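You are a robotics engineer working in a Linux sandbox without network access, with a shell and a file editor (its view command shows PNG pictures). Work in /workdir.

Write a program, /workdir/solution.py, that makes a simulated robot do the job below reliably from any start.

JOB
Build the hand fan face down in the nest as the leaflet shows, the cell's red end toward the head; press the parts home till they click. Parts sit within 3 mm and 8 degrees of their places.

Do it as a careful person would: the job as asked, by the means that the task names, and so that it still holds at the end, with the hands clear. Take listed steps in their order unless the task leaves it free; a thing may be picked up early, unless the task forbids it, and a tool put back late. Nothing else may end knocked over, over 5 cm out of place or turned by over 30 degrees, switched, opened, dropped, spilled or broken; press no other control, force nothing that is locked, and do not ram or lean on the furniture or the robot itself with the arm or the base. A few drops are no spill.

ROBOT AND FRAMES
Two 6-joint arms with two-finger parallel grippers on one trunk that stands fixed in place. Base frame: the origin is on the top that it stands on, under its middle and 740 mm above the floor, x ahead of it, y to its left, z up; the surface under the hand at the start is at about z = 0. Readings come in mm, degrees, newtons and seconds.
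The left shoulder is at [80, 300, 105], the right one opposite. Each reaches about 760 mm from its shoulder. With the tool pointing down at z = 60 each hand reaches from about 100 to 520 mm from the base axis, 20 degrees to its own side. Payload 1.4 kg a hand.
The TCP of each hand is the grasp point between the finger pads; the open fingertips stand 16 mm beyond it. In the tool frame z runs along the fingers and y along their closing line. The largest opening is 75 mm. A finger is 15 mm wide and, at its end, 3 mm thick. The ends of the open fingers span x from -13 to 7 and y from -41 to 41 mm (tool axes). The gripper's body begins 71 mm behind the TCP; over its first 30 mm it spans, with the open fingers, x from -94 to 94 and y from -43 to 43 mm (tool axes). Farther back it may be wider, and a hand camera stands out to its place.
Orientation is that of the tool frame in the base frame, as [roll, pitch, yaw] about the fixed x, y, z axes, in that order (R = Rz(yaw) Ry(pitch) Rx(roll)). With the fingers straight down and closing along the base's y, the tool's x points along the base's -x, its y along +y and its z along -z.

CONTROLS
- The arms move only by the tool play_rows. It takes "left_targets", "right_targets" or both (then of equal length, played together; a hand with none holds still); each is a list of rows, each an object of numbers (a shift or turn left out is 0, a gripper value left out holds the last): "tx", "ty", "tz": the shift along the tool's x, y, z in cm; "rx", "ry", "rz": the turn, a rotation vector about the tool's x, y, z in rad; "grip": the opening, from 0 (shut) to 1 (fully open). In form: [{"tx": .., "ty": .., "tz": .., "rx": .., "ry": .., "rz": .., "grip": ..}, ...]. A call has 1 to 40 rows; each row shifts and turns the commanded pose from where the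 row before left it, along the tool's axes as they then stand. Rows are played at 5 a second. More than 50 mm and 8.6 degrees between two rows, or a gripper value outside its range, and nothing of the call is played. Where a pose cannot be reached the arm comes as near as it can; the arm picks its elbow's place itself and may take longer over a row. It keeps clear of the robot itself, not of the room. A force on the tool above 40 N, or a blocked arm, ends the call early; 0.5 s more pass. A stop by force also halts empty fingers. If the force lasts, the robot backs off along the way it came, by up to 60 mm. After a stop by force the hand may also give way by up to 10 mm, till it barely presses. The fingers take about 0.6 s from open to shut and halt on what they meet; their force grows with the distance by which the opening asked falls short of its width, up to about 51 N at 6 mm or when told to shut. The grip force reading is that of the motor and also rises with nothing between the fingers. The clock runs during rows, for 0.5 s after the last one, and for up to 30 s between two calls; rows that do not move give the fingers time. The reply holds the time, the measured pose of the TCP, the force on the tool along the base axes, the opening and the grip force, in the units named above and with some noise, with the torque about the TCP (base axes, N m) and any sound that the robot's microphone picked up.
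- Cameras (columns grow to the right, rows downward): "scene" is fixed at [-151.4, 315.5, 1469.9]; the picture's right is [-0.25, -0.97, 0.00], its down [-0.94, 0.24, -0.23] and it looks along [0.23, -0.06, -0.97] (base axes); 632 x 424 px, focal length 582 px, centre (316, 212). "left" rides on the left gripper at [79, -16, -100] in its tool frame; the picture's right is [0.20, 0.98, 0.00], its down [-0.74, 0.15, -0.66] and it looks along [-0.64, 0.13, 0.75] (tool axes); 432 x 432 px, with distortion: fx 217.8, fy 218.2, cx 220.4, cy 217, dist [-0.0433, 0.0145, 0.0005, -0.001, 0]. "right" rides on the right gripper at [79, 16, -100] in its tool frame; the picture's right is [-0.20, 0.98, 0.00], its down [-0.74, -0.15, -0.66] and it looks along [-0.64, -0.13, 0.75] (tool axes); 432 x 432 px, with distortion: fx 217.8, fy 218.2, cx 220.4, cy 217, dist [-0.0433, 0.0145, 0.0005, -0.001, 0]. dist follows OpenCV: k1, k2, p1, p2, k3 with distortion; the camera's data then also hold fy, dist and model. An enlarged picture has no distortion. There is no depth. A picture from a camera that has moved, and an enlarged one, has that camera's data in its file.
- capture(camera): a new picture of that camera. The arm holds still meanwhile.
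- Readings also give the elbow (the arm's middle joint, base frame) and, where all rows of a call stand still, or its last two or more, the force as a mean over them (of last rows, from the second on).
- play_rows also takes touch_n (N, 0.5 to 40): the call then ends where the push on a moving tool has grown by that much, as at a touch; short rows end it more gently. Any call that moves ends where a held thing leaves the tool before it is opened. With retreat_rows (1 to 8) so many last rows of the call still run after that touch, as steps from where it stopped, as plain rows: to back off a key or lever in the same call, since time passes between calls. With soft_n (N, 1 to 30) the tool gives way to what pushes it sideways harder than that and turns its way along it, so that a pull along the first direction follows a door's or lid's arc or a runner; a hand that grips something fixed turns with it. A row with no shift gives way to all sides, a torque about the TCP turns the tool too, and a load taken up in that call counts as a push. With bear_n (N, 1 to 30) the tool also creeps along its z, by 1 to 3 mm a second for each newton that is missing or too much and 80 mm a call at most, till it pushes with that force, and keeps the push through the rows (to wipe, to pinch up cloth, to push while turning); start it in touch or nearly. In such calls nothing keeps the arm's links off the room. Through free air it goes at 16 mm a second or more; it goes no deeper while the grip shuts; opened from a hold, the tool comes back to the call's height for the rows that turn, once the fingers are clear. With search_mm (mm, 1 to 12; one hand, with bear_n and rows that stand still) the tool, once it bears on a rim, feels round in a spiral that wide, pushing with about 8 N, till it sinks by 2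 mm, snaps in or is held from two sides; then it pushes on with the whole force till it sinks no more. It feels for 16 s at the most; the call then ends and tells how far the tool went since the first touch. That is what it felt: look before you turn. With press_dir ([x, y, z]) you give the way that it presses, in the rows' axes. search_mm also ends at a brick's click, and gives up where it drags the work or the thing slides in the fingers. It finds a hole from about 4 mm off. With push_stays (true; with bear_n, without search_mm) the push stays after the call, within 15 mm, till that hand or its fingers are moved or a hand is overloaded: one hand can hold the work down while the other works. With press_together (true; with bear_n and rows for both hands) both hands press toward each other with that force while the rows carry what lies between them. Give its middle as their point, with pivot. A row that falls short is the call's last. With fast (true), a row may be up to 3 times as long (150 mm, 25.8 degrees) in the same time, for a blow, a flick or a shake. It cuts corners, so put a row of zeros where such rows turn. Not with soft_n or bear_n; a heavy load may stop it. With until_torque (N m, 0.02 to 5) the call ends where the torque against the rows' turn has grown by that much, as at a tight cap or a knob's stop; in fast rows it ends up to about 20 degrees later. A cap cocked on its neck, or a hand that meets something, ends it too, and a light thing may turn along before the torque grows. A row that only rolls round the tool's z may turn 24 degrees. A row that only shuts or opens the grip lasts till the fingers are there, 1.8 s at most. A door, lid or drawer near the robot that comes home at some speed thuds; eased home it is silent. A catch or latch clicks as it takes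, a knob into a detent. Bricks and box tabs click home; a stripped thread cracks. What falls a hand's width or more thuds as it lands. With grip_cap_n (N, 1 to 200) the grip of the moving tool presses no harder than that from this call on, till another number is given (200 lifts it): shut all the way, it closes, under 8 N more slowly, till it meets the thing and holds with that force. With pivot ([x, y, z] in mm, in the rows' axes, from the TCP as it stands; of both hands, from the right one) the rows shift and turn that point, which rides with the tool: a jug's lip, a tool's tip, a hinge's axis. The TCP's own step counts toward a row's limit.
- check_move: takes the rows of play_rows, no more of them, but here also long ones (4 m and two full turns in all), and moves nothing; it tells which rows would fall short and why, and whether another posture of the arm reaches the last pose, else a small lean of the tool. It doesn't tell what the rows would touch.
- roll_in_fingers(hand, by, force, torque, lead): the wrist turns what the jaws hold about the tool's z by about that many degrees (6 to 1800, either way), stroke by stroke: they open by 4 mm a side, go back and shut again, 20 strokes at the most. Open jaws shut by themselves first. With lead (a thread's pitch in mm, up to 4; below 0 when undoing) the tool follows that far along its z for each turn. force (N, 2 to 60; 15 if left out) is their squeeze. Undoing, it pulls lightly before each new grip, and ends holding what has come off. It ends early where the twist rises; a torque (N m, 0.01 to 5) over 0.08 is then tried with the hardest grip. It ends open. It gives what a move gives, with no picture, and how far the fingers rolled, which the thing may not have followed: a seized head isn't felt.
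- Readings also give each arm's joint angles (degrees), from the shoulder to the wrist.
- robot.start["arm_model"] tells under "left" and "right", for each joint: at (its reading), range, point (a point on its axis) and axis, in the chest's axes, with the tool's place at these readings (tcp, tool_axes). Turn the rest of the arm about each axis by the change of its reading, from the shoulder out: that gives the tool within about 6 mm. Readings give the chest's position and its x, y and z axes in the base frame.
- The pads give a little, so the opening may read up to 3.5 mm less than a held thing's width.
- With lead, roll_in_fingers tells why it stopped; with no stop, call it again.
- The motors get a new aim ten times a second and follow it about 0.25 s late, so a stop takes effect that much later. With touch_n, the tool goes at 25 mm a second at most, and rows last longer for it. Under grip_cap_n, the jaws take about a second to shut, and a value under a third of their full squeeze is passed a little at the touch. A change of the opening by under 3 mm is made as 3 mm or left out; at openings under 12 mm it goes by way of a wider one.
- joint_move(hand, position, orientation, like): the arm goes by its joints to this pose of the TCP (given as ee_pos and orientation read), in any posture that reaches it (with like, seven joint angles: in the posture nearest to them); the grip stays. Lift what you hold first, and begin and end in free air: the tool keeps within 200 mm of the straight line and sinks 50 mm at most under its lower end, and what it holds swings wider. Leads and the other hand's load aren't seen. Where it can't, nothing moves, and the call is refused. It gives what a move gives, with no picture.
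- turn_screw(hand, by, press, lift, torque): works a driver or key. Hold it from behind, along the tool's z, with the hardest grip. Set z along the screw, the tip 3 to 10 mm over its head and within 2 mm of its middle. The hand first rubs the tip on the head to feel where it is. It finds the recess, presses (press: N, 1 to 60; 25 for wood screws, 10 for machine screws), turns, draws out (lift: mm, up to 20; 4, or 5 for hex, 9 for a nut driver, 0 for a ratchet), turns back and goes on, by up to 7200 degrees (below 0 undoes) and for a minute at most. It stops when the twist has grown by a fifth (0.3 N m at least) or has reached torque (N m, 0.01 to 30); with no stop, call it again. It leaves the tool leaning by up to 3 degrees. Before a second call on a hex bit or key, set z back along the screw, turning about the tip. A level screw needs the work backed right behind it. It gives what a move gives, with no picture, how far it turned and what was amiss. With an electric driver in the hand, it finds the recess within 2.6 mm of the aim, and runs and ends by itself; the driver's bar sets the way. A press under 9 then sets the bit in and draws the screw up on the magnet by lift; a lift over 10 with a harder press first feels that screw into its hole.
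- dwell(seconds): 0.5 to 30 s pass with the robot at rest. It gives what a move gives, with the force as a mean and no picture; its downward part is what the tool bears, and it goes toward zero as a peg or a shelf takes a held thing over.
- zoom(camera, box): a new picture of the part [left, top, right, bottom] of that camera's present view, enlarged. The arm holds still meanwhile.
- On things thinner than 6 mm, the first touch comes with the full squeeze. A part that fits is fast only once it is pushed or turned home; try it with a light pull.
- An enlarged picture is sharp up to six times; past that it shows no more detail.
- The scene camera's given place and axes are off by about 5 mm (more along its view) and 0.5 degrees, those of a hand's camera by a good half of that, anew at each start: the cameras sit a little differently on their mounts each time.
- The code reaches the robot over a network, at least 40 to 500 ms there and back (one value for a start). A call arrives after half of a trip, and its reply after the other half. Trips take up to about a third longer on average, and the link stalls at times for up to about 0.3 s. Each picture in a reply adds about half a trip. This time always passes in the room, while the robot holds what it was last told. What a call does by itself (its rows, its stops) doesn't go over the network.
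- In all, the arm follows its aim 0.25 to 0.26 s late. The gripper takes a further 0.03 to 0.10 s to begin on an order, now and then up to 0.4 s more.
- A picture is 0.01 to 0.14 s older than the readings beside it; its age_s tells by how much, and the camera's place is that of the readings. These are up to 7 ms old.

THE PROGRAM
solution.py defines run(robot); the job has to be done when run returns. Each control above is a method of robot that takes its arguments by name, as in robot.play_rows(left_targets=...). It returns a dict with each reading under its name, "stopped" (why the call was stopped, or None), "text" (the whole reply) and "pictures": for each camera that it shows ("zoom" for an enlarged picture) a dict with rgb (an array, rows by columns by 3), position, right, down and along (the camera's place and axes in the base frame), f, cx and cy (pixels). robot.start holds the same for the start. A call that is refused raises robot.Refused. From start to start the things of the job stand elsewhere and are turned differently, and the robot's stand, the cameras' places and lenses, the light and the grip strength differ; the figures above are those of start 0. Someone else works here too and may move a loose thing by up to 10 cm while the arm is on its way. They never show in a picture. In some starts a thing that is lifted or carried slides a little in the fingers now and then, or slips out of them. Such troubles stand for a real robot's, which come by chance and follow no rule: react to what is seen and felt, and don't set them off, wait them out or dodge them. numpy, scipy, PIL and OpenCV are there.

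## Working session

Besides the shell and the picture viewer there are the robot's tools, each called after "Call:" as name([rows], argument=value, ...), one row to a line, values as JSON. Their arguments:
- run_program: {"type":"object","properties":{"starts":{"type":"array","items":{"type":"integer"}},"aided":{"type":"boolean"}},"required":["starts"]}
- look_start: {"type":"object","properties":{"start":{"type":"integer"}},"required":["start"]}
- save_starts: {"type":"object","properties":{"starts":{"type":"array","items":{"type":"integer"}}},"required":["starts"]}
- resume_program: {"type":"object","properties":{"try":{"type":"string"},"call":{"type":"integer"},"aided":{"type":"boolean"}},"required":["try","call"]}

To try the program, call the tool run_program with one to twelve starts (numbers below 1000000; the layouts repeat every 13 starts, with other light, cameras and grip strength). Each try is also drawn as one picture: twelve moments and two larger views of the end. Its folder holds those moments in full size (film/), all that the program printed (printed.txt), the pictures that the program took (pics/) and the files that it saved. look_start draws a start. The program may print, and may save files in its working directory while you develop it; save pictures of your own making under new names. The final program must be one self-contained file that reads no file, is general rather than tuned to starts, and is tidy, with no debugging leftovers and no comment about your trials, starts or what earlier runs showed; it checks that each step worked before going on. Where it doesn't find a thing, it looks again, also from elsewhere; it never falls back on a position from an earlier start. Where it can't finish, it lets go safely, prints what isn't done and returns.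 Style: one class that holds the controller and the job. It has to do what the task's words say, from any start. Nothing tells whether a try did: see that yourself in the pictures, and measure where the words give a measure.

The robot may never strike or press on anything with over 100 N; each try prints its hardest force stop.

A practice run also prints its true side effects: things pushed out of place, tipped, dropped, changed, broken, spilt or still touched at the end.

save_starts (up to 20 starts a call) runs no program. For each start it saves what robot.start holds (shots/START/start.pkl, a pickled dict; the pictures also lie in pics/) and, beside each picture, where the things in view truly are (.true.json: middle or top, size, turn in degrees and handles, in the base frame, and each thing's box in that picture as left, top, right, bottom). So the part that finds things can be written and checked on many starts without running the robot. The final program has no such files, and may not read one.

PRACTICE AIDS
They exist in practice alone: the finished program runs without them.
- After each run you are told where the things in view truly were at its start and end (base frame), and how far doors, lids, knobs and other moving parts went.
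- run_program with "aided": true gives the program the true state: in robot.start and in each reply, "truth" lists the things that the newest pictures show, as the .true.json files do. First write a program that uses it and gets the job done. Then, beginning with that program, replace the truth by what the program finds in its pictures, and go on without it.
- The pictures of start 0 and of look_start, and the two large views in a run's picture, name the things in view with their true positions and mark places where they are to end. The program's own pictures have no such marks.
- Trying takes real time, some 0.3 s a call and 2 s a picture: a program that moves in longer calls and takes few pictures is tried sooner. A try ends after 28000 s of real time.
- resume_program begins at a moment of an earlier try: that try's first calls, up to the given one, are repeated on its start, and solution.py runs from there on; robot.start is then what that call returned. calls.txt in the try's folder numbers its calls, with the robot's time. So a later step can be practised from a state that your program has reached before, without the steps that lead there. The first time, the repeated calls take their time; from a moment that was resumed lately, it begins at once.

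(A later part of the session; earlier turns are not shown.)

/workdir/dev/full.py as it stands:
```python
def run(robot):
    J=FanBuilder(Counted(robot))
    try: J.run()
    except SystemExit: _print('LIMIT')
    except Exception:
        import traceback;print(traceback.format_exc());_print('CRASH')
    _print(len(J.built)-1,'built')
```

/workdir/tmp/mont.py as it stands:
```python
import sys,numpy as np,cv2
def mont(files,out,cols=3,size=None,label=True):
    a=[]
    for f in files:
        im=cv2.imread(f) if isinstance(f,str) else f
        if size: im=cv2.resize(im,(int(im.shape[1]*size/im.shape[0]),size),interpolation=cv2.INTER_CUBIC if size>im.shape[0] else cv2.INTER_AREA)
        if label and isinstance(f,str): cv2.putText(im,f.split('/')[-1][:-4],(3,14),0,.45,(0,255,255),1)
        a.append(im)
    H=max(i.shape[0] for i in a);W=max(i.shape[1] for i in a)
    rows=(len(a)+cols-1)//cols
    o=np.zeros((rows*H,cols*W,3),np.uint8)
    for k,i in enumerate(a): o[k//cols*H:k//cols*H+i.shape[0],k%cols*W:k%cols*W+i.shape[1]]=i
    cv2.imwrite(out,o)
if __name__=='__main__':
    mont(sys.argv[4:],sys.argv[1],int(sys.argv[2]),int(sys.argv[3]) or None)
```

```bash
cd /workdir && for r in 039_start32 039_start36; do awk '/over wire loop/{p=1} p' runs/$r/log.txt | grep -vE "settle|nest \[|work \[|in hand" | cut -c1-130; echo ======; done; ls runs/039_start32
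```

```text
== checkpoint 552 over wire loop t 1332 cpu 101
  start [0.7  0.99 6.44] dipped [-0.75 -0.65  1.85]
  lowered [-0.51 -0.73  1.64] [-1.3  1.5  4.6]
  visual gap [-0.37  0.21  2.33] encoder [-0.85  0.47  1.57] yaw 0.3 0.34
  placed [ 0.06  0.1   2.09  2.08 -1.18  0.78] 0.36 27.54 0.38 29.56 
  push 24 [-0.51  0.97 -3.7 ] [ 0.2  0.2 22.5]
  placed [ 0.    0.08  1.71  0.5  -0.48  0.46] 0.4 34.38 0.36 24.51 
  #589  heard: snap
  push 29 [-1.51  2.19 -5.05] [-0.1 -0.5 26.1]
== checkpoint 591 built wire loop t 1416 cpu 107
plan back shell right relay 0.94 0
  sight [ 1.86 -0.1  -1.32 -0.24  0.06  0.21] 0.53 r 501.59 free z -1.54
  grip 31.0 33.8 off [-0.13 -0.6   0.03] [-0.63 -0.58  0.93]
plan back shell left direct 0.92 0
  sight [ 1.41 -0.11  0.89 -0.23 -0.3   1.72] 0.56 r 469.53 free z 1.06
  grip 30.7 33.8 off [ 0.58  0.09 -0.02] [ 0.48  0.18 -0.43]
== checkpoint 626 over back shell t 1508 cpu 112
  start [ 0.21  0.51 17.62] dipped [-0.58 -0.75  9.65]
  start [0.24 0.9  7.88] dipped [-0.21 -0.42  1.87]
  lowered [-0.27 -0.8   0.42] [-0.2  0.   0.6]
  visual gap [0.81 0.25 0.43] encoder [-0.65  0.05  0.34] yaw 0.1 0.48
  placed [-0.1  -0.08  1.04  0.9  -0.07 -0.36] 0.53 571.98 0.54 565.09 
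  #654  heard: snap
  push 19 [ 1.66  0.12 -2.15] [ 1.3  0.4 20.5]
  #656  heard: pop
  #657  heard: snap
  placed [ 0.19 -0.09  0.38  0.41  0.41 -0.05] 0.46 334.29 0.46 335.12 
== checkpoint 659 built back shell t 1587 cpu 118
plan grille left direct 0.96 0
  sight [ 0.58 -1.54 -0.44 -0.07 -0.    0.11] 0.67 r 222.85 free z -0.56
  grip 12.2 14 off [ 0.48 -0.1   0.22] [0.37 0.3  0.31]
== checkpoint 671 over grille t 1606 cpu 119
  #680  heard: pop
  start [ 0.15 -0.07  9.4 ] dipped [-0.78 -0.65  5.86]
  slid [-0.41 -0.15  1.95]
  lowered [-0.65  0.04 -0.06] [-0.5  1.3  2.1]
  visual gap [-0.99 -1.84 -0.39] encoder [-0.65 -0.58 -0.25] yaw -0.3 0.54
  placed [-0.32 -0.32  1.29  0.08 -3.65  0.1 ] 0.44 88.01 0.47 111.54 
== checkpoint 690 built grille t 1650 cpu 124
plan trim ring left direct 0.8 0
  sight [ 1.47 -3.    2.23 -0.3  -0.19 -4.33] 0.69 r 469.47 free z 2.49
  grip 57.9 59 off [ 0.22 -0.34  0.72] [ 0.42 -0.34  1.22]
== checkpoint 707 over trim ring t 1682 cpu 125
  start [0.57 0.02 5.82] dipped [ 0.13 -0.19  2.7 ]
  lowered [0.07 0.23 2.5 ] [-1.2  0.   4.8]
  visual gap [ 0.59 -0.67  2.37] encoder [ 0.09 -0.45  2.11] yaw 0.1 0.55
  placed [ 0.15 -0.43  3.33  0.35 -0.4   0.2 ] 0.57 297.25 0.59 318.33 
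  #731  heard: snap, snap
  push 24 [-1.69 -0.48 -5.53] [-0.1 -0.1 22. ]
  #733  heard: pop
== checkpoint 733 built trim ring t 1741 cpu 131
The fan is built.
======
== checkpoint 598 over wire loop t 1545 cpu 105
  start [0.51 0.77 5.84] dipped [-0.76 -0.41  1.8 ]
  lowered [-0.29 -0.86  1.47] [0.  0.  5.4]
  visual gap [-0.76  0.25  1.41] encoder [-1.    0.19  1.26] yaw -0.0 0.31
  placed [-0.13 -0.02  0.52  0.19  0.34 -0.38] 0.45 46.29 0.37 27.04 
  push 24 [ 0.17  0.74 -1.43] [ 0.8 -1.1 23.3]
  placed [-0.2  -0.06 -0.01  1.43  0.19  0.47] 0.38 32.03 0.33 17.5 
  #635  heard: snap
  push 24 [-0.82  0.41 -2.82] [ 0.7  0.2 25.4]
== checkpoint 637 built wire loop t 1627 cpu 112
plan back shell right relay 0.97 0
  sight [-0.08  0.47 -0.11 -0.    0.06 -0.1 ] 0.56 r 468.59 free z -0.05
  grip 31.0 33.8 off [ 0.02 -0.31 -0.15] [ 0.81 -0.6   0.86]
plan back shell left direct 0.92 0
  sight [ 2.91 -0.35  0.72 -0.35 -0.27  0.34] 0.59 r 441.45 free z 0.67
  grip 31.3 33.8 off [ 0.45  0.2  -0.29] [ 0.02 -0.21 -0.8 ]
== checkpoint 669 over back shell t 1706 cpu 116
  start [-0.15  0.7  17.12] dipped [ 0.44 -0.64 10.27]
  start [-1.23 -0.09  7.52] dipped [-0.69 -0.38  2.93]
  lowered [-0.43 -1.07  0.18] [-0.6 -0.2  0.7]
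  visual gap [-0.24  0.85  0.33] encoder [-0.88  0.61  0.14] yaw -0.2 0.54
  placed [-0.08 -0.09  1.51 -0.14 -0.04 -0.5 ] 0.57 705.45 0.57 721.57 
  #704  heard: snap
  push 19 [ 1.26  0.93 -1.69] [ 1.1  0.3 23.1]
  #706  heard: pop
  #707  heard: snap
  placed [-0.1  -0.01 -0.56 -0.06  0.06 -0.21] 0.5 408.05 0.49 384.75 
== checkpoint 709 built back shell t 1803 cpu 121
plan grille left direct 0.93 0
  sight [ 0.7  -3.36  2.06 -0.31  0.18 -3.85] 0.66 r 393.46 free z 2.23
  grip 12.2 14 off [ 0.   -0.17 -0.44] [-0.2  -0.17 -0.42]
== checkpoint 723 over grille t 1830 cpu 122
  start [0.1  0.25 9.19] dipped [0.01 0.04 6.8 ]
  #732  heard: pop
  slid [0.29 0.08 2.56]
  slid [-0.77  0.1  -0.6 ]
  lowered [-0.34  0.1  -0.69] [-0.2  0.4  0. ]
  visual gap [ 0.42  0.56 -1.01] encoder [ 0.74  0.72 -1.22] yaw 0.3 0.58
  placed [ 0.26  0.49 -0.76 -0.72  0.08  0.02] 0.61 166.84 0.49 116.74 
== checkpoint 743 built grille t 1878 cpu 126
plan trim ring right relay 0.99 0
  sight [-1.42 -3.47  1.38 -0.52 -0.08  4.29] 0.67 r 264.33 free z 1.58
  grip 58.0 59 off [ 0.47 -0.21 -0.25] [0.47 0.21 0.93]
  #758 stopped in row 9 (right hand): the held thing left the tool; the commanded pose is now the measured one stopped in row 9 (r
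TROUBLE the trim ring slipped out of the fingers
== checkpoint 760 trouble t 1915 cpu 128
doubt [223.81  25.91   8.  ] 50
  blob [260.66 -30.21   8.  ] 38.4
    trim ring 0.63 1.00 0.99 z0.5
found trim ring [262.44 -27.84   0.  ] 0 2.13
plan trim ring left direct 0.92 0
  sight [ 2.   -2.98  1.   -0.35  0.23 -4.21] 0.7 r 388.78 free z 1.08
  grip 58.0 59 off [-0.57 -0.23 -0.79] [ 0.07  0.58 -1.64]
== checkpoint 782 over trim ring t 1966 cpu 130
  start [ 0.48 -1.09  5.86] dipped [-0.45 -0.52  1.96]
  lowered [ 0.46 -0.36  1.89] [-0.2  0.7  1.7]
  visual gap [-0.03  0.02  1.66] encoder [-0.25 -0.13  2.  ] yaw 0.0 0.57
  placed [-0.02 -0.11  1.48  0.25  0.23  0.  ] 0.61 330.24 0.61 331.46 
  #809  heard: snap, snap
  push 19 [-2.64 -1.44 -1.68] [-0.3 -0.1 21.6]
  #811  heard: pop
== checkpoint 811 built trim ring t 2055 cpu 136
The fan is built.
======
calls.txt
cp_0051_ready.pk
cp_0081_surveyed.pk
cp_0093_over_front_housing.pk
cp_0113_built_front_housing.pk
cp_0128_over_cooler_tile.pk
cp_0147_built_cooler_tile.pk
cp_0159_over_heat_sink.pk
cp_0189_built_heat_sink.pk
cp_0226_over_motor.pk
cp_0257_built_motor.pk
cp_0269_over_rotor.pk
cp_0293_built_rotor.pk
cp_0306_over_frame.pk
cp_0334_built_frame.pk
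cp_0344_over_driver_board.pk
cp_0399_built_driver_board.pk
cp_0413_over_cell.pk
cp_0467_built_cell.pk
cp_0479_over_cell_clamp.pk
cp_0540_built_cell_clamp.pk
cp_0552_over_wire_loop.pk
cp_0591_built_wire_loop.pk
cp_0626_over_back_shell.pk
cp_0659_built_back_shell.pk
cp_0671_over_grille.pk
cp_0690_built_grille.pk
cp_0707_over_trim_ring.pk
cp_0733_built_trim_ring.pk
film
film.png
log.txt
my
ov
pics
printed.txt
solution.py
```

```bash
cd /workdir && python3 dev/sm.py runs/039_start{29,30,31,32,35,36} | sed -E 's/\[[^]]*\]//g' | sed -E 's/(<<[^>]*>> )\1+/\1+ /g' | cut -c1-900; for r in 29 30 31 35; do awk '/over back shell/{p=1} /built back shell/{p=0} p' runs/039_start$r/log.txt | grep -E "lowered|placed|push|heard" | cut -c1-100; echo; done; python3 tmp/mont.py tmp/m.png 2 700 runs/039_start32/ov/0659*.jpg runs/039_start36/ov/0709*.jpg $(ls runs/039_start31/ov/*placed_back*.jpg | tail -1) $(ls runs/039_start35/ov/*placed_back*.jpg | tail -1)
```

```text
## runs/039_start29  t 1736 cpu 128
ready@51: | surveyed@109: | housing@163: Dr <<the fingers missed the front housing>> Dr {#130  right hand out of reach, approached as far as the arm can: row 32 (row 32: the arm can't take that pose from this posture; short by 11.0 mm and } <<the right arm was stopped on its way>> Dr(0.32) L1 | tile@191: Dr L5 | sink@233: Dr L0* P14 | motor@315: Rr Rr Dr L1* P14 | rotor@362: Dr L1* P19 | frame@409: Dr L-1* P24 | board@453: Dr L1* P14 | cell@525: Dr(0.36) L11 L5* P9 | clamp@561: Dr L1* P19 | loop@619: Dr L2 P24* P29 | shell@667: Dr L0* P24 | grille@698: Dr L-1 | ring@738: Dr L1* P19 | !!The fan is built.
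## runs/039_start30  t 2126 cpu 136
ready@51: | surveyed@108: | housing@164: Rl Dl L1 | tile@194: Dl L5 | sink@232: Dl L1* P14 | motor@318: Rl Rl Dl L1* P14 | rotor@364: Dl L2* P14 | frame@411: Dl L0* P19 | board@502: Dl L2 L3 L2* P14 | cell@562: Rr Dl L5* P9 | clamp@661: Rr Dl L1 P24 P29* P24 | loop@703: Dl L2* P19 | shell@755: Dl L-1* P24 | grille@788: Dl L-0 | ring@835: Dl L2* P24 | !!The fan is built.
## runs/039_start31  t 2487 cpu 153
ready@51: | surveyed@110: | housing@140: Dl L1 | tile@165: Dl L5 | sink@209: Dl L1* P14 | motor@314: Rl Rr Dl L1 ASKEW <<the motor slipped out of the fingers>> Dl* P14 | rotor@355: Dl L2* P14 | frame@418: Rl SLID Dl L0* P19 | board@453: Dl L1* P9 | cell@694: Dl nosight <<the cell is no longer where it was>> Rl Dl L4 ASKEW P24 ASKEW P29 ASKEW P29 ASKEW L4 ASKEW P24 ASKEW P29 ASKEW P29 ASKEW L5* P9 | clamp@755: Rl Dl L-0* P14 | loop@808: Dl L1* P24 | shell@875: Rl Dl L1* P19 | grille@913: Dl L0 | ring@955: Dl SLID L2* P19 | !!The fan is built.
## runs/039_start32  t 1741 cpu 131
ready@51: | surveyed@81: | housing@113: Dl L1 | tile@147: Dl L5 | sink@189: Dl(0.38) L1* P19 | motor@257: Rr(0.26) Dl L0* P14 | rotor@293: Dl L2* P14 | frame@334: Dl L-0* P19 | board@399: Dl L3 L1* P14 | cell@467: Dl SLID L12 L5 {#455  left hand out of reach, approached as far as the arm can: row 3 (row 3: joint 4 at its end (1 is at the shoulder); short by 7.0 mm and 0.0 degre}* P9 | clamp@540: Dl L1 P24 P29 P29 | loop@591: Dl L2 P24* P29 | shell@659: Rr Dl L0* P19 {#656  heard: pop}* | grille@690: Dl {#680  heard: pop} L-0 | ring@733: Dl L2 {#731  heard: snap, snap} P24 {#733  heard: pop} | !!The fan is built.
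## runs/039_start35  t 1727 cpu 122
ready@51: | surveyed@109: | housing@146: Dl L1 | tile@179: Dl L6 | sink@222: Dl L1* P19 | motor@289: Rl Dl L1* P14 | rotor@329: Dl L1* P14 | frame@379: Dl L1* P19 | board@420: Dl L1* P14 | cell@484: Rr Dl L5* P9 | clamp@520: Dl L-1* P14 | loop@560: Dl L1* P24 | shell@649: Rl Dl L1 P24 P29* P19 | grille@696: Dl L6 L0 | ring@745: Dl L1* P19 | !!The fan is built.
## runs/039_start36  t 2055 cpu 136
ready@51: | surveyed@106: | housing@135: Dl L2 | tile@165: Dl L5 | sink@214: Dl L1* P14 | motor@272: Rl Dl L0* P9 | rotor@318: Dl {#276  left hand out of reach, approached as far as the arm can: row 1 (row 1: the arm would meet the robot's body; short by 7.0 mm and 0.0 degrees)} L2* P14 | frame@384: Rl Dl L0* P19 | board@425: Dl L1* P14 | cell@483: Rl Dl L4* P9 | clamp@584: Dl L-1 ASKEW L2 ASKEW P24 ASKEW P29 P29 | loop@637: Dl {#588  left hand out of reach, approached as far as the arm can: row 2 (row 2: the arm would meet the robot's body; short by 4.0 mm and 0.0 degrees)} {#591  left hand out of reach, approached as far as the arm can: row 1 (row 1: the arm would meet the robot's body; short by 4.0 mm and 1.0 degrees)} L1 P24* P24 | shell@709: Rr Dl L0* P19 {#706  heard: pop}* | grille@743: Dl {#732  heard: pop} L-1 | ring@811: Rr {#758 stopped in row 9 (right hand): the held thing le
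  lowered [ 0.73 -0.8   0.37] [-0.2  0.2  0.4]
  placed [-0.05 -0.1   1.27  0.38 -0.02 -0.69] 0.57 713.14 0.57 700.24 
  #665  heard: snap
  push 24 [ 0.26  0.44 -3.8 ] [-0.7 -0.1 22.5]

  lowered [-0.62  0.83 -1.11] [0.3 0.9 1.8]
  placed [ 0.11 -0.54  1.52  1.27  0.17 -0.08] 0.56 769.61 0.53 762.93 
  #753  heard: snap
  push 24 [-0.56  2.96 -4.98] [ 1.1  0.4 24. ]

  lowered [-0.3   0.38  0.6 ] [-0.8  1.2 -0.4]
  placed [ 0.2  -0.07  1.18  0.53  0.31  0.09] 0.56 648.55 0.56 701.93 
  #873  heard: snap
  push 19 [ 1.5   1.17 -2.18] [ 1.1  0.2 22.5]

  lowered [-0.45 -0.16  0.64] [-0.3 -0.2  2. ]
  placed [ 0.01 -0.1   1.23  1.35 -0.14 -0.33] 0.59 751.79 0.62 786.35 
  push 24 [ 0.65  3.54 -4.51] [ 1.  -1.8 24.8]
  placed [ 0.02 -0.05  0.45 -0.22 -0.84  0.06] 0.58 533.12 0.57 527.55 
  push 29 [-1.47  0.26 -4.38] [ 0.1 -0.8 28.1]
  placed [-0.17 -0.09  1.55  0.96 -0.66  0.1 ] 0.61 834.2 0.59 799.69 
  #647  heard: snap
  push 19 [ 1.37 -1.09 -2.51] [-0.5 -0.2 19.6]
```

View /workdir/tmp/m.png

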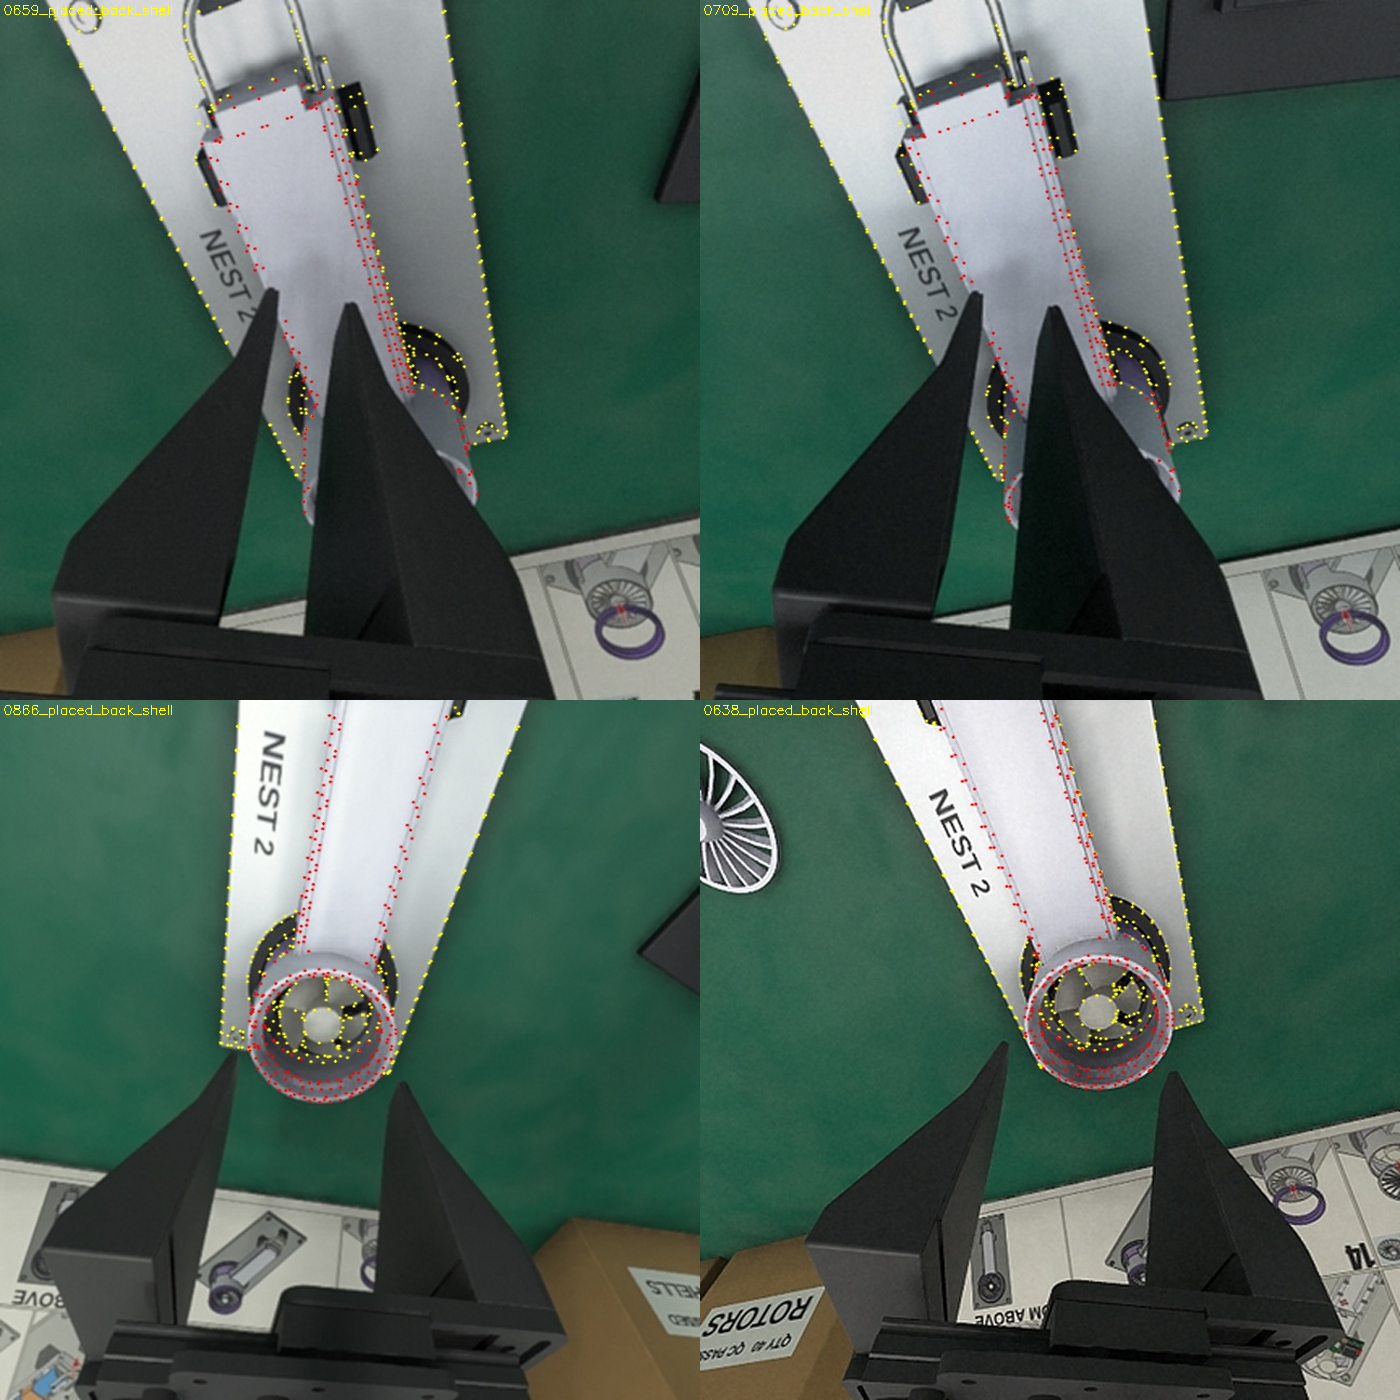

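```bash
cd /workdir
./mk dev/full.py && cp -r src tmp/src_049
```

```text
built
```

Call:
run_program(starts=[37,38,39,40,41,42,43,44,45,46,47,48])

```text
start 37: the program ran to its end; ended at 1133 s after 797 calls; force stops 0; side effects: none; picture: runs/049_start37/film.png
truly, at the start (base frame, mm): front housing middle [439.0, 216.0, 13.0], turned -7.0 degrees; round grille middle [135.0, 9.0, 6.0], turned -172.0 degrees; copper heat sink middle [246.0, 263.0, 5.0], turned -56.0 degrees; small motor middle [120.0, 234.0, 8.0], turned -175.0 degrees; small rotor middle [280.0, 344.0, 8.0], turned 137.0 degrees; bare frame middle [382.0, 417.0, 9.0], turned 7.0 degrees; driver board middle [187.0, 377.0, 19.0], turned -88.0 degrees; banded cell middle [332.0, 264.0, 9.0], turned 24.0 degrees; cell clamp middle [211.0, -151.0, 6.0], turned -110.0 degrees; wire loop middle [188.0, 327.0, 16.0], turned -88.0 degrees; open back shell middle [389.0, 43.0, 17.0], turned -13.0 degrees; trim ring middle [139.0, 114.0, 5.0], turned -117.0 degrees; carton of trim rings middle [599.0, -345.0, 55.0], turned -88.0 degrees; hand fan leaflet middle [604.0, 189.0, 133.0], turned -87.0 degrees; carton of rotors middle [593.0, -155.0, 85.0], turned -89.0 degrees; parts pallet middle [187.0, 377.0, 8.0], turned -88.0 degrees
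truly, at the end (base frame, mm): front housing middle [332.0, 175.0, 23.0], turned -90.0 degrees; round grille middle [135.0, 9.0, 6.0], turned -172.0 degrees; small rotor middle [332.0, 175.0, 46.0], turned 134.0 degrees; bare frame middle [281.0, 175.0, 32.0], turned -90.0 degrees; driver board middle [291.0, 175.0, 37.0], turned -91.0 degrees; banded cell middle [246.0, 175.0, 34.0], turned -90.0 degrees; cell clamp middle [247.0, 175.0, 39.0], turned -89.0 degrees; wire loop middle [195.0, 175.0, 35.0], turned -90.0 degrees; open back shell middle [389.0, 43.0, 17.0], turned -13.0 degrees; trim ring middle [139.0, 114.0, 5.0], turned -117.0 degrees; parts pallet middle [187.0, 376.0, 8.0], turned -88.0 degrees
9 built

start 38: the program ran to its end; ended at 1576 s after 1009 calls; force stops 0; side effects: none; picture: runs/049_start38/film.png
truly, at the start (base frame, mm): front housing middle [267.0, 520.0, 13.0], turned -61.0 degrees; ceramic cooler tile middle [175.0, 423.0, 16.0], turned -71.0 degrees; round grille middle [187.0, 65.0, 6.0], turned -134.0 degrees; copper heat sink middle [430.0, 269.0, 5.0], turned -170.0 degrees; small motor middle [89.0, 179.0, 8.0], turned 52.0 degrees; small rotor middle [164.0, 248.0, 8.0], turned -164.0 degrees; bare frame middle [318.0, 348.0, 9.0], turned 164.0 degrees; banded cell middle [281.0, 75.0, 9.0], turned 115.0 degrees; cell clamp middle [397.0, 204.0, 6.0], turned 77.0 degrees; wire loop middle [206.0, 328.0, 16.0], turned -71.0 degrees; open back shell middle [391.0, 53.0, 17.0], turned 7.0 degrees; trim ring middle [286.0, -179.0, 5.0], turned 127.0 degrees; hand fan leaflet middle [581.0, 179.0, 133.0], turned -83.0 degrees; carton of trim rings middle [599.0, -345.0, 55.0], turned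 -88.0 degrees; carton of rotors middle [593.0, -155.0, 85.0], turned -89.0 degrees; parts pallet middle [191.0, 376.0, 8.0], turned -71.0 degrees
truly, at the end (base frame, mm): front housing middle [333.0, 176.0, 23.0], turned -90.0 degrees; round grille middle [187.0, 65.0, 6.0], turned -134.0 degrees; copper heat sink middle [333.0, 176.0, 24.0], turned 90.0 degrees; small rotor middle [333.0, 176.0, 46.0], turned 135.0 degrees; bare frame middle [281.0, 175.0, 32.0], turned -90.0 degrees; driver board middle [291.0, 175.0, 37.0], turned -90.0 degrees; banded cell middle [246.0, 175.0, 35.0], turned -89.0 degrees; cell clamp middle [248.0, 175.0, 39.0], turned 91.0 degrees; wire loop middle [147.0, 165.0, 2.0], turned -1.0 degrees; open back shell middle [391.0, 53.0, 17.0], turned 7.0 degrees; trim ring middle [286.0, -179.0, 5.0], turned 127.0 degrees; parts pallet middle [191.0, 376.0, 8.0], turned -71.0 degrees
9 built

start 39: the program ran to its end; ended at 1691 s after 952 calls; force stops 0; side effects: none; picture: runs/049_start39/film.png
truly, at the start (base frame, mm): front housing middle [170.0, 53.0, 13.0], turned 150.0 degrees; ceramic cooler tile middle [232.0, 416.0, 16.0], turned -123.0 degrees; round grille middle [347.0, -78.0, 6.0], turned -148.0 degrees; copper heat sink middle [240.0, 85.0, 5.0], turned -90.0 degrees; small motor middle [113.0, 460.0, 8.0], turned 155.0 degrees; small rotor middle [300.0, 564.0, 8.0], turned 158.0 degrees; bare frame middle [156.0, 598.0, 9.0], turned 15.0 degrees; driver board middle [204.0, 374.0, 19.0], turned -123.0 degrees; banded cell middle [186.0, -61.0, 9.0], turned -150.0 degrees; cell clamp middle [383.0, 266.0, 6.0], turned -99.0 degrees; open back shell middle [348.0, 109.0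, 17.0], turned 19.0 degrees; trim ring middle [9.0, 130.0, 5.0], turned -63.0 degrees; hand fan leaflet middle [548.0, 235.0, 133.0], turned -87.0 degrees; carton of trim rings middle [549.0, -295.0, 55.0], turned -88.0 degrees; parts pallet middle [204.0, 374.0, 8.0], turned -123.0 degrees; carton of rotors middle [543.0, -105.0, 85.0], turned -89.0 degrees
truly, at the end (base frame, mm): front housing middle [283.0, 225.0, 23.0], turned -90.0 degrees; round grille middle [282.0, 225.0, 67.0], turned -36.0 degrees; copper heat sink middle [283.0, 225.0, 24.0], turned -3.0 degrees; small rotor middle [283.0, 225.0, 46.0], turned 72.0 degrees; bare frame middle [231.0, 225.0, 32.0], turned -90.0 degrees; cell clamp middle [198.0, 225.0, 39.0], turned -90.0 degrees; wire loop middle [143.0, 225.0, 34.0], turned -89.0 degrees; open back shell middle [232.0, 225.0, 45.0], turned -90.0 degrees; trim ring middle [283.0, 225.0, 70.0], turned 88.0 degrees; parts pallet middle [204.0, 373.0, 8.0], turned -123.0 degrees; carton of back shells middle [549.0, 555.0, 70.0], turned -91.0 degrees
13 built

start 40: the program ran to its end; ended at 1327 s after 842 calls; force stops 0; side effects: none; picture: runs/049_start40/film.png
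truly, at the start (base frame, mm): front housing middle [273.0, 90.0, 13.0], turned 67.0 degrees; ceramic cooler tile middle [145.0, 71.0, 16.0], turned -98.0 degrees; round grille middle [126.0, -474.0, 6.0], turned -7.0 degrees; copper heat sink middle [19.0, -120.0, 5.0], turned -89.0 degrees; small motor middle [401.0, -26.0, 8.0], turned 152.0 degrees; small rotor middle [121.0, 194.0, 8.0], turned -113.0 degrees; bare frame middle [264.0, -62.0, 9.0], turned -177.0 degrees; driver board middle [138.0, 22.0, 19.0], turned -98.0 degrees; banded cell middle [403.0, -300.0, 9.0], turned 166.0 degrees; cell clamp middle [205.0, -106.0, 6.0], turned 104.0 degrees; wire loop middle [130.0, -28.0, 16.0], turned -98.0 degrees; open back shell middle [324.0, -346.0, 17.0], turned -13.0 degrees; trim ring middle [236.0, -511.0, 5.0], turned 38.0 degrees; carton of front housings middle [543.0, 345.0, 55.0], turned -92.0 degrees; carton of back shells middle [549.0, 155.0, 70.0], turned -91.0 degrees; hand fan leaflet middle [564.0, -159.0, 133.0], turned -90.0 degrees
truly, at the end (base frame, mm): front housing middle [283.0, -176.0, 23.0], turned -90.0 degrees; round grille middle [126.0, -474.0, 6.0], turned -7.0 degrees; small rotor middle [283.0, -176.0, 46.0], turned -169.0 degrees; bare frame middle [231.0, -176.0, 32.0], turned -90.0 degrees; driver board middle [241.0, -176.0, 37.0], turned -90.0 degrees; banded cell middle [196.0, -176.0, 34.0], turned -90.0 degrees; cell clamp middle [198.0, -176.0, 39.0], turned -90.0 degrees; wire loop middle [143.0, -176.0, 35.0], turned -87.0 degrees; open back shell middle [324.0, -346.0, 17.0], turned -13.0 degrees; trim ring middle [236.0, -511.0, 5.0], turned 38.0 degrees; carton of rotors middle [543.0, -505.0, 85.0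], turned -89.0 degrees; parts pallet middle [138.0, 21.0, 8.0], turned -98.0 degrees; hand fan leaflet middle [564.0, -159.0, 133.0], turned -90.0 degrees
LIMIT
9 built

start 41: the program ran to its end; ended at 2194 s after 1413 calls; force stops 0; side effects: none; picture: runs/049_start41/film.png
truly, at the start (base frame, mm): front housing middle [341.0, 389.0, 13.0], turned 106.0 degrees; ceramic cooler tile middle [225.0, 390.0, 16.0], turned -108.0 degrees; round grille middle [252.0, 92.0, 6.0], turned -128.0 degrees; copper heat sink middle [318.0, 485.0, 5.0], turned 26.0 degrees; small motor middle [343.0, 288.0, 8.0], turned 60.0 degrees; small rotor middle [380.0, 551.0, 8.0], turned -149.0 degrees; bare frame middle [132.0, 525.0, 9.0], turned 148.0 degrees; driver board middle [210.0, 342.0, 19.0], turned -108.0 degrees; banded cell middle [128.0, 80.0, 9.0], turned 13.0 degrees; cell clamp middle [212.0, -17.0, 6.0], turned 92.0 degrees; wire loop middle [194.0, 295.0, 16.0], turned -108.0 degrees; open back shell middle [352.0, 11.0, 17.0], turned 5.0 degrees; trim ring middle [352.0, -136.0, 5.0], turned 7.0 degrees; hand fan leaflet middle [521.0, 188.0, 133.0], turned -91.0 degrees; carton of trim rings middle [599.0, -345.0, 55.0], turned -88.0 degrees; parts pallet middle [210.0, 342.0, 8.0], turned -108.0 degrees
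truly, at the end (base frame, mm): front housing middle [332.0, 175.0, 23.0], turned -90.0 degrees; round grille middle [252.0, 92.0, 6.0], turned -128.0 degrees; copper heat sink middle [332.0, 175.0, 24.0], turned 0.0 degrees; small motor middle [332.0, 175.0, 34.0], turned 62.0 degrees; small rotor middle [332.0, 175.0, 46.0], turned 75.0 degrees; bare frame middle [281.0, 175.0, 32.0], turned -90.0 degrees; driver board middle [291.0, 175.0, 37.0], turned -90.0 degrees; banded cell middle [246.0, 175.0, 34.0], turned -90.0 degrees; cell clamp middle [247.0, 175.0, 39.0], turned 90.0 degrees; wire loop middle [310.0, 292.0, 2.0], turned 90.0 degrees; open back shell middle [352.0, 11.0, 17.0], turned 5.0 degrees; trim ring middle [352.0, -136.0, 5.0], turned 7.0 degrees; parts pallet middle [210.0, 342.0, 8.0], turned -108.0 degrees
9 built

start 42: the program ran to its end; ended at 1514 s after 878 calls; force stops 0; side effects: none; picture: runs/049_start42/film.png
truly, at the start (base frame, mm): front housing middle [244.0, 163.0, 13.0], turned -133.0 degrees; ceramic cooler tile middle [159.0, 25.0, 16.0], turned -97.0 degrees; round grille middle [261.0, -462.0, 6.0], turned -124.0 degrees; copper heat sink middle [221.0, 91.0, 5.0], turned 69.0 degrees; small motor middle [30.0, 94.0, 8.0], turned 12.0 degrees; small rotor middle [94.0, 150.0, 8.0], turned -131.0 degrees; bare frame middle [365.0, 14.0, 9.0], turned 13.0 degrees; driver board middle [153.0, -25.0, 19.0], turned -97.0 degrees; banded cell middle [380.0, -218.0, 9.0], turned -144.0 degrees; cell clamp middle [237.0, -306.0, 6.0], turned -132.0 degrees; wire loop middle [146.0, -75.0, 16.0], turned -97.0 degrees; open back shell middle [363.0, -361.0, 17.0], turned -2.0 degrees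; trim ring middle [122.0, -544.0, 5.0], turned 36.0 degrees; carton of front housings middle [543.0, 345.0, 55.0], turned -92.0 degrees; hand fan leaflet middle [550.0, -183.0, 133.0], turned -86.0 degrees; carton of back shells middle [549.0, 155.0, 70.0], turned -91.0 degrees
truly, at the end (base frame, mm): front housing middle [284.0, -176.0, 23.0], turned -90.0 degrees; round grille middle [261.0, -462.0, 6.0], turned -124.0 degrees; small rotor middle [284.0, -176.0, 46.0], turned -95.0 degrees; bare frame middle [232.0, -175.0, 32.0], turned -90.0 degrees; driver board middle [242.0, -175.0, 37.0], turned -91.0 degrees; banded cell middle [197.0, -175.0, 34.0], turned -90.0 degrees; cell clamp middle [199.0, -175.0, 39.0], turned -90.0 degrees; wire loop middle [127.0, -178.0, 23.0], turned -84.0 degrees; open back shell middle [363.0, -361.0, 17.0], turned -2.0 degrees; trim ring middle [122.0, -544.0, 5.0], turned 36.0 degrees; carton of trim rings middle [549.0, -695.0, 55.0], turned -88.0 degrees; carton of rotors middle [543.0, -505.0, 85.0], turned -89.0 degrees
LIMIT
9 built

start 43: the program ran to its end; ended at 1099 s after 755 calls; force stops 0; side effects: none; picture: runs/049_start43/film.png
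truly, at the start (base frame, mm): front housing middle [407.0, 360.0, 13.0], turned -135.0 degrees; ceramic cooler tile middle [287.0, 256.0, 16.0], turned -111.0 degrees; round grille middle [244.0, -67.0, 6.0], turned 102.0 degrees; copper heat sink middle [362.0, 254.0, 5.0], turned 164.0 degrees; small motor middle [183.0, 139.0, 8.0], turned -59.0 degrees; small rotor middle [375.0, 161.0, 8.0], turned -95.0 degrees; bare frame middle [169.0, 447.0, 9.0], turned 87.0 degrees; driver board middle [269.0, 209.0, 19.0], turned -111.0 degrees; banded cell middle [353.0, -254.0, 9.0], turned 88.0 degrees; cell clamp middle [406.0, -132.0, 6.0], turned -76.0 degrees; wire loop middle [251.0, 163.0, 16.0], turned -111.0 degrees; open back shell middle [385.0, -4.0, 17.0], turned -26.0 degrees; trim ring middle [84.0, -76.0, 5.0], turned 68.0 degrees; parts pallet middle [269.0, 209.0, 8.0], turned -111.0 degrees; carton of rotors middle [593.0, -255.0, 85.0], turned -89.0 degrees; carton of back shells middle [599.0, 405.0, 70.0], turned -91.0 degrees
truly, at the end (base frame, mm): front housing middle [333.0, 75.0, 23.0], turned -90.0 degrees; ceramic cooler tile middle [333.0, 75.0, 18.0], turned -90.0 degrees; round grille middle [333.0, 75.0, 67.0], turned -83.0 degrees; copper heat sink middle [333.0, 75.0, 24.0], turned -179.0 degrees; small rotor middle [333.0, 75.0, 46.0], turned -170.0 degrees; bare frame middle [282.0, 75.0, 32.0], turned -90.0 degrees; wire loop middle [194.0, 75.0, 34.0], turned -90.0 degrees; open back shell middle [283.0, 75.0, 45.0], turned -91.0 degrees; trim ring middle [333.0, 75.0, 70.0], turned 122.0 degrees; parts pallet middle [269.0, 209.0, 8.0], turned -111.0 degrees
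13 built

start 44: the program ran to its end; ended at 1063 s after 738 calls; force stops 0; side effects: none; picture: runs/049_start44/film.png
truly, at the start (base frame, mm): front housing middle [280.0, 80.0, 13.0], turned -155.0 degrees; ceramic cooler tile middle [292.0, 454.0, 16.0], turned -105.0 degrees; round grille middle [188.0, 36.0, 6.0], turned -30.0 degrees; copper heat sink middle [375.0, 290.0, 5.0], turned -134.0 degrees; small motor middle [396.0, 190.0, 8.0], turned 122.0 degrees; small rotor middle [316.0, 284.0, 8.0], turned -62.0 degrees; bare frame middle [407.0, 482.0, 9.0], turned 159.0 degrees; driver board middle [280.0, 406.0, 19.0], turned -105.0 degrees; banded cell middle [249.0, 261.0, 9.0], turned 0.0 degrees; cell clamp middle [35.0, 129.0, 6.0], turned 171.0 degrees; open back shell middle [425.0, -9.0, 17.0], turned 7.0 degrees; trim ring middle [118.0, -157.0, 5.0], turned 151.0 degrees; parts pallet middle [280.0, 406.0, 8.0], turned -105.0 degrees; carton of trim rings middle [599.0, -345.0, 55.0], turned -88.0 degrees; hand fan leaflet middle [604.0, 160.0, 133.0], turned -91.0 degrees; carton of rotors middle [593.0, -155.0, 85.0], turned -89.0 degrees
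truly, at the end (base frame, mm): front housing middle [333.0, 175.0, 23.0], turned -91.0 degrees; round grille middle [333.0, 174.0, 67.0], turned 5.0 degrees; copper heat sink middle [333.0, 175.0, 24.0], turned -91.0 degrees; small motor middle [332.0, 174.0, 34.0], turned -35.0 degrees; small rotor middle [333.0, 175.0, 46.0], turned -83.0 degrees; bare frame middle [281.0, 175.0, 32.0], turned -90.0 degrees; driver board middle [291.0, 175.0, 37.0], turned -90.0 degrees; wire loop middle [193.0, 175.0, 34.0], turned -90.0 degrees; open back shell middle [282.0, 174.0, 45.0], turned -90.0 degrees; trim ring middle [333.0, 175.0, 70.0], turned 88.0 degrees; parts pallet middle [280.0, 406.0, 8.0], turned -105.0 degrees
13 built

start 45: the program ran to its end; ended at 1367 s after 836 calls; force stops 0; side effects: none; picture: runs/049_start45/film.png
truly, at the start (base frame, mm): front housing middle [52.0, 450.0, 13.0], turned 28.0 degrees; ceramic cooler tile middle [292.0, 411.0, 16.0], turned -106.0 degrees; round grille middle [96.0, 81.0, 6.0], turned -5.0 degrees; copper heat sink middle [397.0, 285.0, 5.0], turned 141.0 degrees; small motor middle [153.0, 247.0, 8.0], turned -16.0 degrees; small rotor middle [192.0, 500.0, 8.0], turned -48.0 degrees; bare frame middle [237.0, 26.0, 9.0], turned -159.0 degrees; driver board middle [278.0, 363.0, 19.0], turned -106.0 degrees; banded cell middle [114.0, 187.0, 9.0], turned -114.0 degrees; cell clamp middle [119.0, -80.0, 6.0], turned -72.0 degrees; wire loop middle [263.0, 315.0, 16.0], turned -106.0 degrees; open back shell middle [400.0, 26.0, 17.0], turned 9.0 degrees; trim ring middle [253.0, -127.0, 5.0], turned -68.0 degrees; parts pallet middle [278.0, 363.0, 8.0], turned -106.0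 degrees; carton of trim rings middle [599.0, -345.0, 55.0], turned -88.0 degrees; hand fan leaflet middle [586.0, 170.0, 133.0], turned -86.0 degrees
truly, at the end (base frame, mm): front housing middle [333.0, 174.0, 23.0], turned -91.0 degrees; ceramic cooler tile middle [334.0, 174.0, 18.0], turned -91.0 degrees; round grille middle [333.0, 174.0, 67.0], turned 44.0 degrees; copper heat sink middle [333.0, 174.0, 24.0], turned 90.0 degrees; small rotor middle [333.0, 174.0, 46.0], turned -154.0 degrees; bare frame middle [282.0, 175.0, 32.0], turned -90.0 degrees; driver board middle [292.0, 175.0, 37.0], turned -90.0 degrees; wire loop middle [194.0, 175.0, 34.0], turned -90.0 degrees; open back shell middle [283.0, 175.0, 45.0], turned -91.0 degrees; trim ring middle [333.0, 174.0, 70.0], turned -142.0 degrees; parts pallet middle [278.0, 363.0, 8.0], turned -106.0 degrees
13 built

start 46: the program ran to its end; ended at 1149 s after 878 calls; force stops 0; side effects: none; picture: runs/049_start46/film.png
truly, at the start (base frame, mm): front housing middle [421.0, 240.0, 13.0], turned -33.0 degrees; round grille middle [195.0, 95.0, 6.0], turned -89.0 degrees; copper heat sink middle [307.0, 85.0, 5.0], turned -11.0 degrees; small motor middle [84.0, 151.0, 8.0], turned 99.0 degrees; bare frame middle [362.0, 401.0, 9.0], turned 118.0 degrees; driver board middle [202.0, 393.0, 19.0], turned -74.0 degrees; banded cell middle [25.0, 151.0, 9.0], turned -158.0 degrees; cell clamp middle [229.0, -147.0, 6.0], turned 178.0 degrees; wire loop middle [215.0, 345.0, 16.0], turned -74.0 degrees; open back shell middle [392.0, 49.0, 17.0], turned 12.0 degrees; trim ring middle [277.0, -28.0, 5.0], turned 143.0 degrees; carton of trim rings middle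 [599.0, -345.0, 55.0], turned -88.0 degrees; hand fan leaflet middle [587.0, 169.0, 133.0], turned -92.0 degrees; carton of rotors middle [593.0, -155.0, 85.0], turned -89.0 degrees; parts pallet middle [202.0, 393.0, 8.0], turned -74.0 degrees; carton of back shells middle [599.0, 505.0, 70.0], turned -91.0 degrees
truly, at the end (base frame, mm): front housing middle [333.0, 175.0, 23.0], turned -92.0 degrees; round grille middle [332.0, 174.0, 67.0], turned -58.0 degrees; copper heat sink middle [333.0, 175.0, 24.0], turned 90.0 degrees; small rotor middle [333.0, 175.0, 46.0], turned -155.0 degrees; bare frame middle [281.0, 175.0, 32.0], turned -90.0 degrees; wire loop middle [193.0, 175.0, 34.0], turned -90.0 degrees; open back shell middle [282.0, 175.0, 45.0], turned -90.0 degrees; trim ring middle [333.0, 175.0, 70.0], turned 176.0 degrees; parts pallet middle [202.0, 393.0, 8.0], turned -74.0 degrees
13 built

start 47: the program ran to its end; ended at 1046 s after 810 calls; force stops 0; side effects: none; picture: runs/049_start47/film.png
truly, at the start (base frame, mm): front housing middle [97.0, 91.0, 13.0], turned -4.0 degrees; ceramic cooler tile middle [245.0, 384.0, 16.0], turned -100.0 degrees; round grille middle [255.0, -115.0, 6.0], turned 69.0 degrees; copper heat sink middle [421.0, 420.0, 5.0], turned -37.0 degrees; small motor middle [368.0, 389.0, 8.0], turned -45.0 degrees; small rotor middle [259.0, 463.0, 8.0], turned -82.0 degrees; bare frame middle [357.0, 277.0, 9.0], turned -161.0 degrees; driver board middle [237.0, 335.0, 19.0], turned -100.0 degrees; banded cell middle [137.0, 369.0, 9.0], turned -79.0 degrees; cell clamp middle [155.0, 180.0, 6.0], turned 83.0 degrees; wire loop middle [227.0, 286.0, 16.0], turned -100.0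 degrees; open back shell middle [296.0, 45.0, 17.0], turned -25.0 degrees; trim ring middle [345.0, -123.0, 5.0], turned -17.0 degrees; parts pallet middle [237.0, 335.0, 8.0], turned -100.0 degrees; hand fan leaflet middle [573.0, 178.0, 133.0], turned -90.0 degrees; carton of trim rings middle [599.0, -345.0, 55.0], turned -88.0 degrees
truly, at the end (base frame, mm): front housing middle [332.0, 175.0, 23.0], turned -90.0 degrees; round grille middle [332.0, 175.0, 67.0], turned -162.0 degrees; copper heat sink middle [332.0, 175.0, 24.0], turned -91.0 degrees; small motor middle [332.0, 175.0, 34.0], turned -55.0 degrees; small rotor middle [332.0, 175.0, 46.0], turned -154.0 degrees; bare frame middle [281.0, 175.0, 32.0], turned -90.0 degrees; open back shell middle [282.0, 175.0, 45.0], turned -90.0 degrees; trim ring middle [332.0, 175.0, 70.0], turned 43.0 degrees; parts pallet middle [236.0, 335.0, 8.0], turned -100.0 degrees
13 built

start 48: the program ran to its end; ended at 1402 s after 888 calls; force stops 0; side effects: none; picture: runs/049_start48/film.png
truly, at the start (base frame, mm): front housing middle [352.0, 278.0, 13.0], turned 117.0 degrees; ceramic cooler tile middle [222.0, 386.0, 16.0], turned -86.0 degrees; round grille middle [221.0, 40.0, 6.0], turned 19.0 degrees; copper heat sink middle [407.0, 182.0, 5.0], turned -95.0 degrees; small motor middle [219.0, 499.0, 8.0], turned 65.0 degrees; small rotor middle [408.0, 501.0, 8.0], turned -34.0 degrees; bare frame middle [139.0, 141.0, 9.0], turned -91.0 degrees; driver board middle [225.0, 336.0, 19.0], turned -86.0 degrees; banded cell middle [113.0, -36.0, 9.0], turned -126.0 degrees; cell clamp middle [124.0, 58.0, 6.0], turned -143.0 degrees; wire loop middle [228.0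, 286.0, 16.0], turned -86.0 degrees; open back shell middle [412.0, 51.0, 17.0], turned 3.0 degrees; trim ring middle [210.0, -102.0, 5.0], turned 141.0 degrees; parts pallet middle [225.0, 336.0, 8.0], turned -86.0 degrees; carton of trim rings middle [599.0, -345.0, 55.0], turned -88.0 degrees; hand fan leaflet middle [588.0, 160.0, 133.0], turned -90.0 degrees
truly, at the end (base frame, mm): front housing middle [332.0, 175.0, 23.0], turned -91.0 degrees; round grille middle [221.0, 40.0, 6.0], turned 19.0 degrees; copper heat sink middle [332.0, 175.0, 24.0], turned 178.0 degrees; small rotor middle [332.0, 175.0, 46.0], turned -156.0 degrees; bare frame middle [281.0, 175.0, 32.0], turned -90.0 degrees; driver board middle [291.0, 175.0, 37.0], turned -89.0 degrees; banded cell middle [246.0, 175.0, 35.0], turned -90.0 degrees; cell clamp middle [247.0, 175.0, 39.0], turned -90.0 degrees; wire loop middle [192.0, 174.0, 35.0], turned -90.0 degrees; open back shell middle [412.0, 51.0, 17.0], turned 3.0 degrees; trim ring middle [210.0, -102.0, 5.0], turned 141.0 degrees; parts pallet middle [225.0, 336.0, 8.0], turned -86.0 degrees
9 built
```

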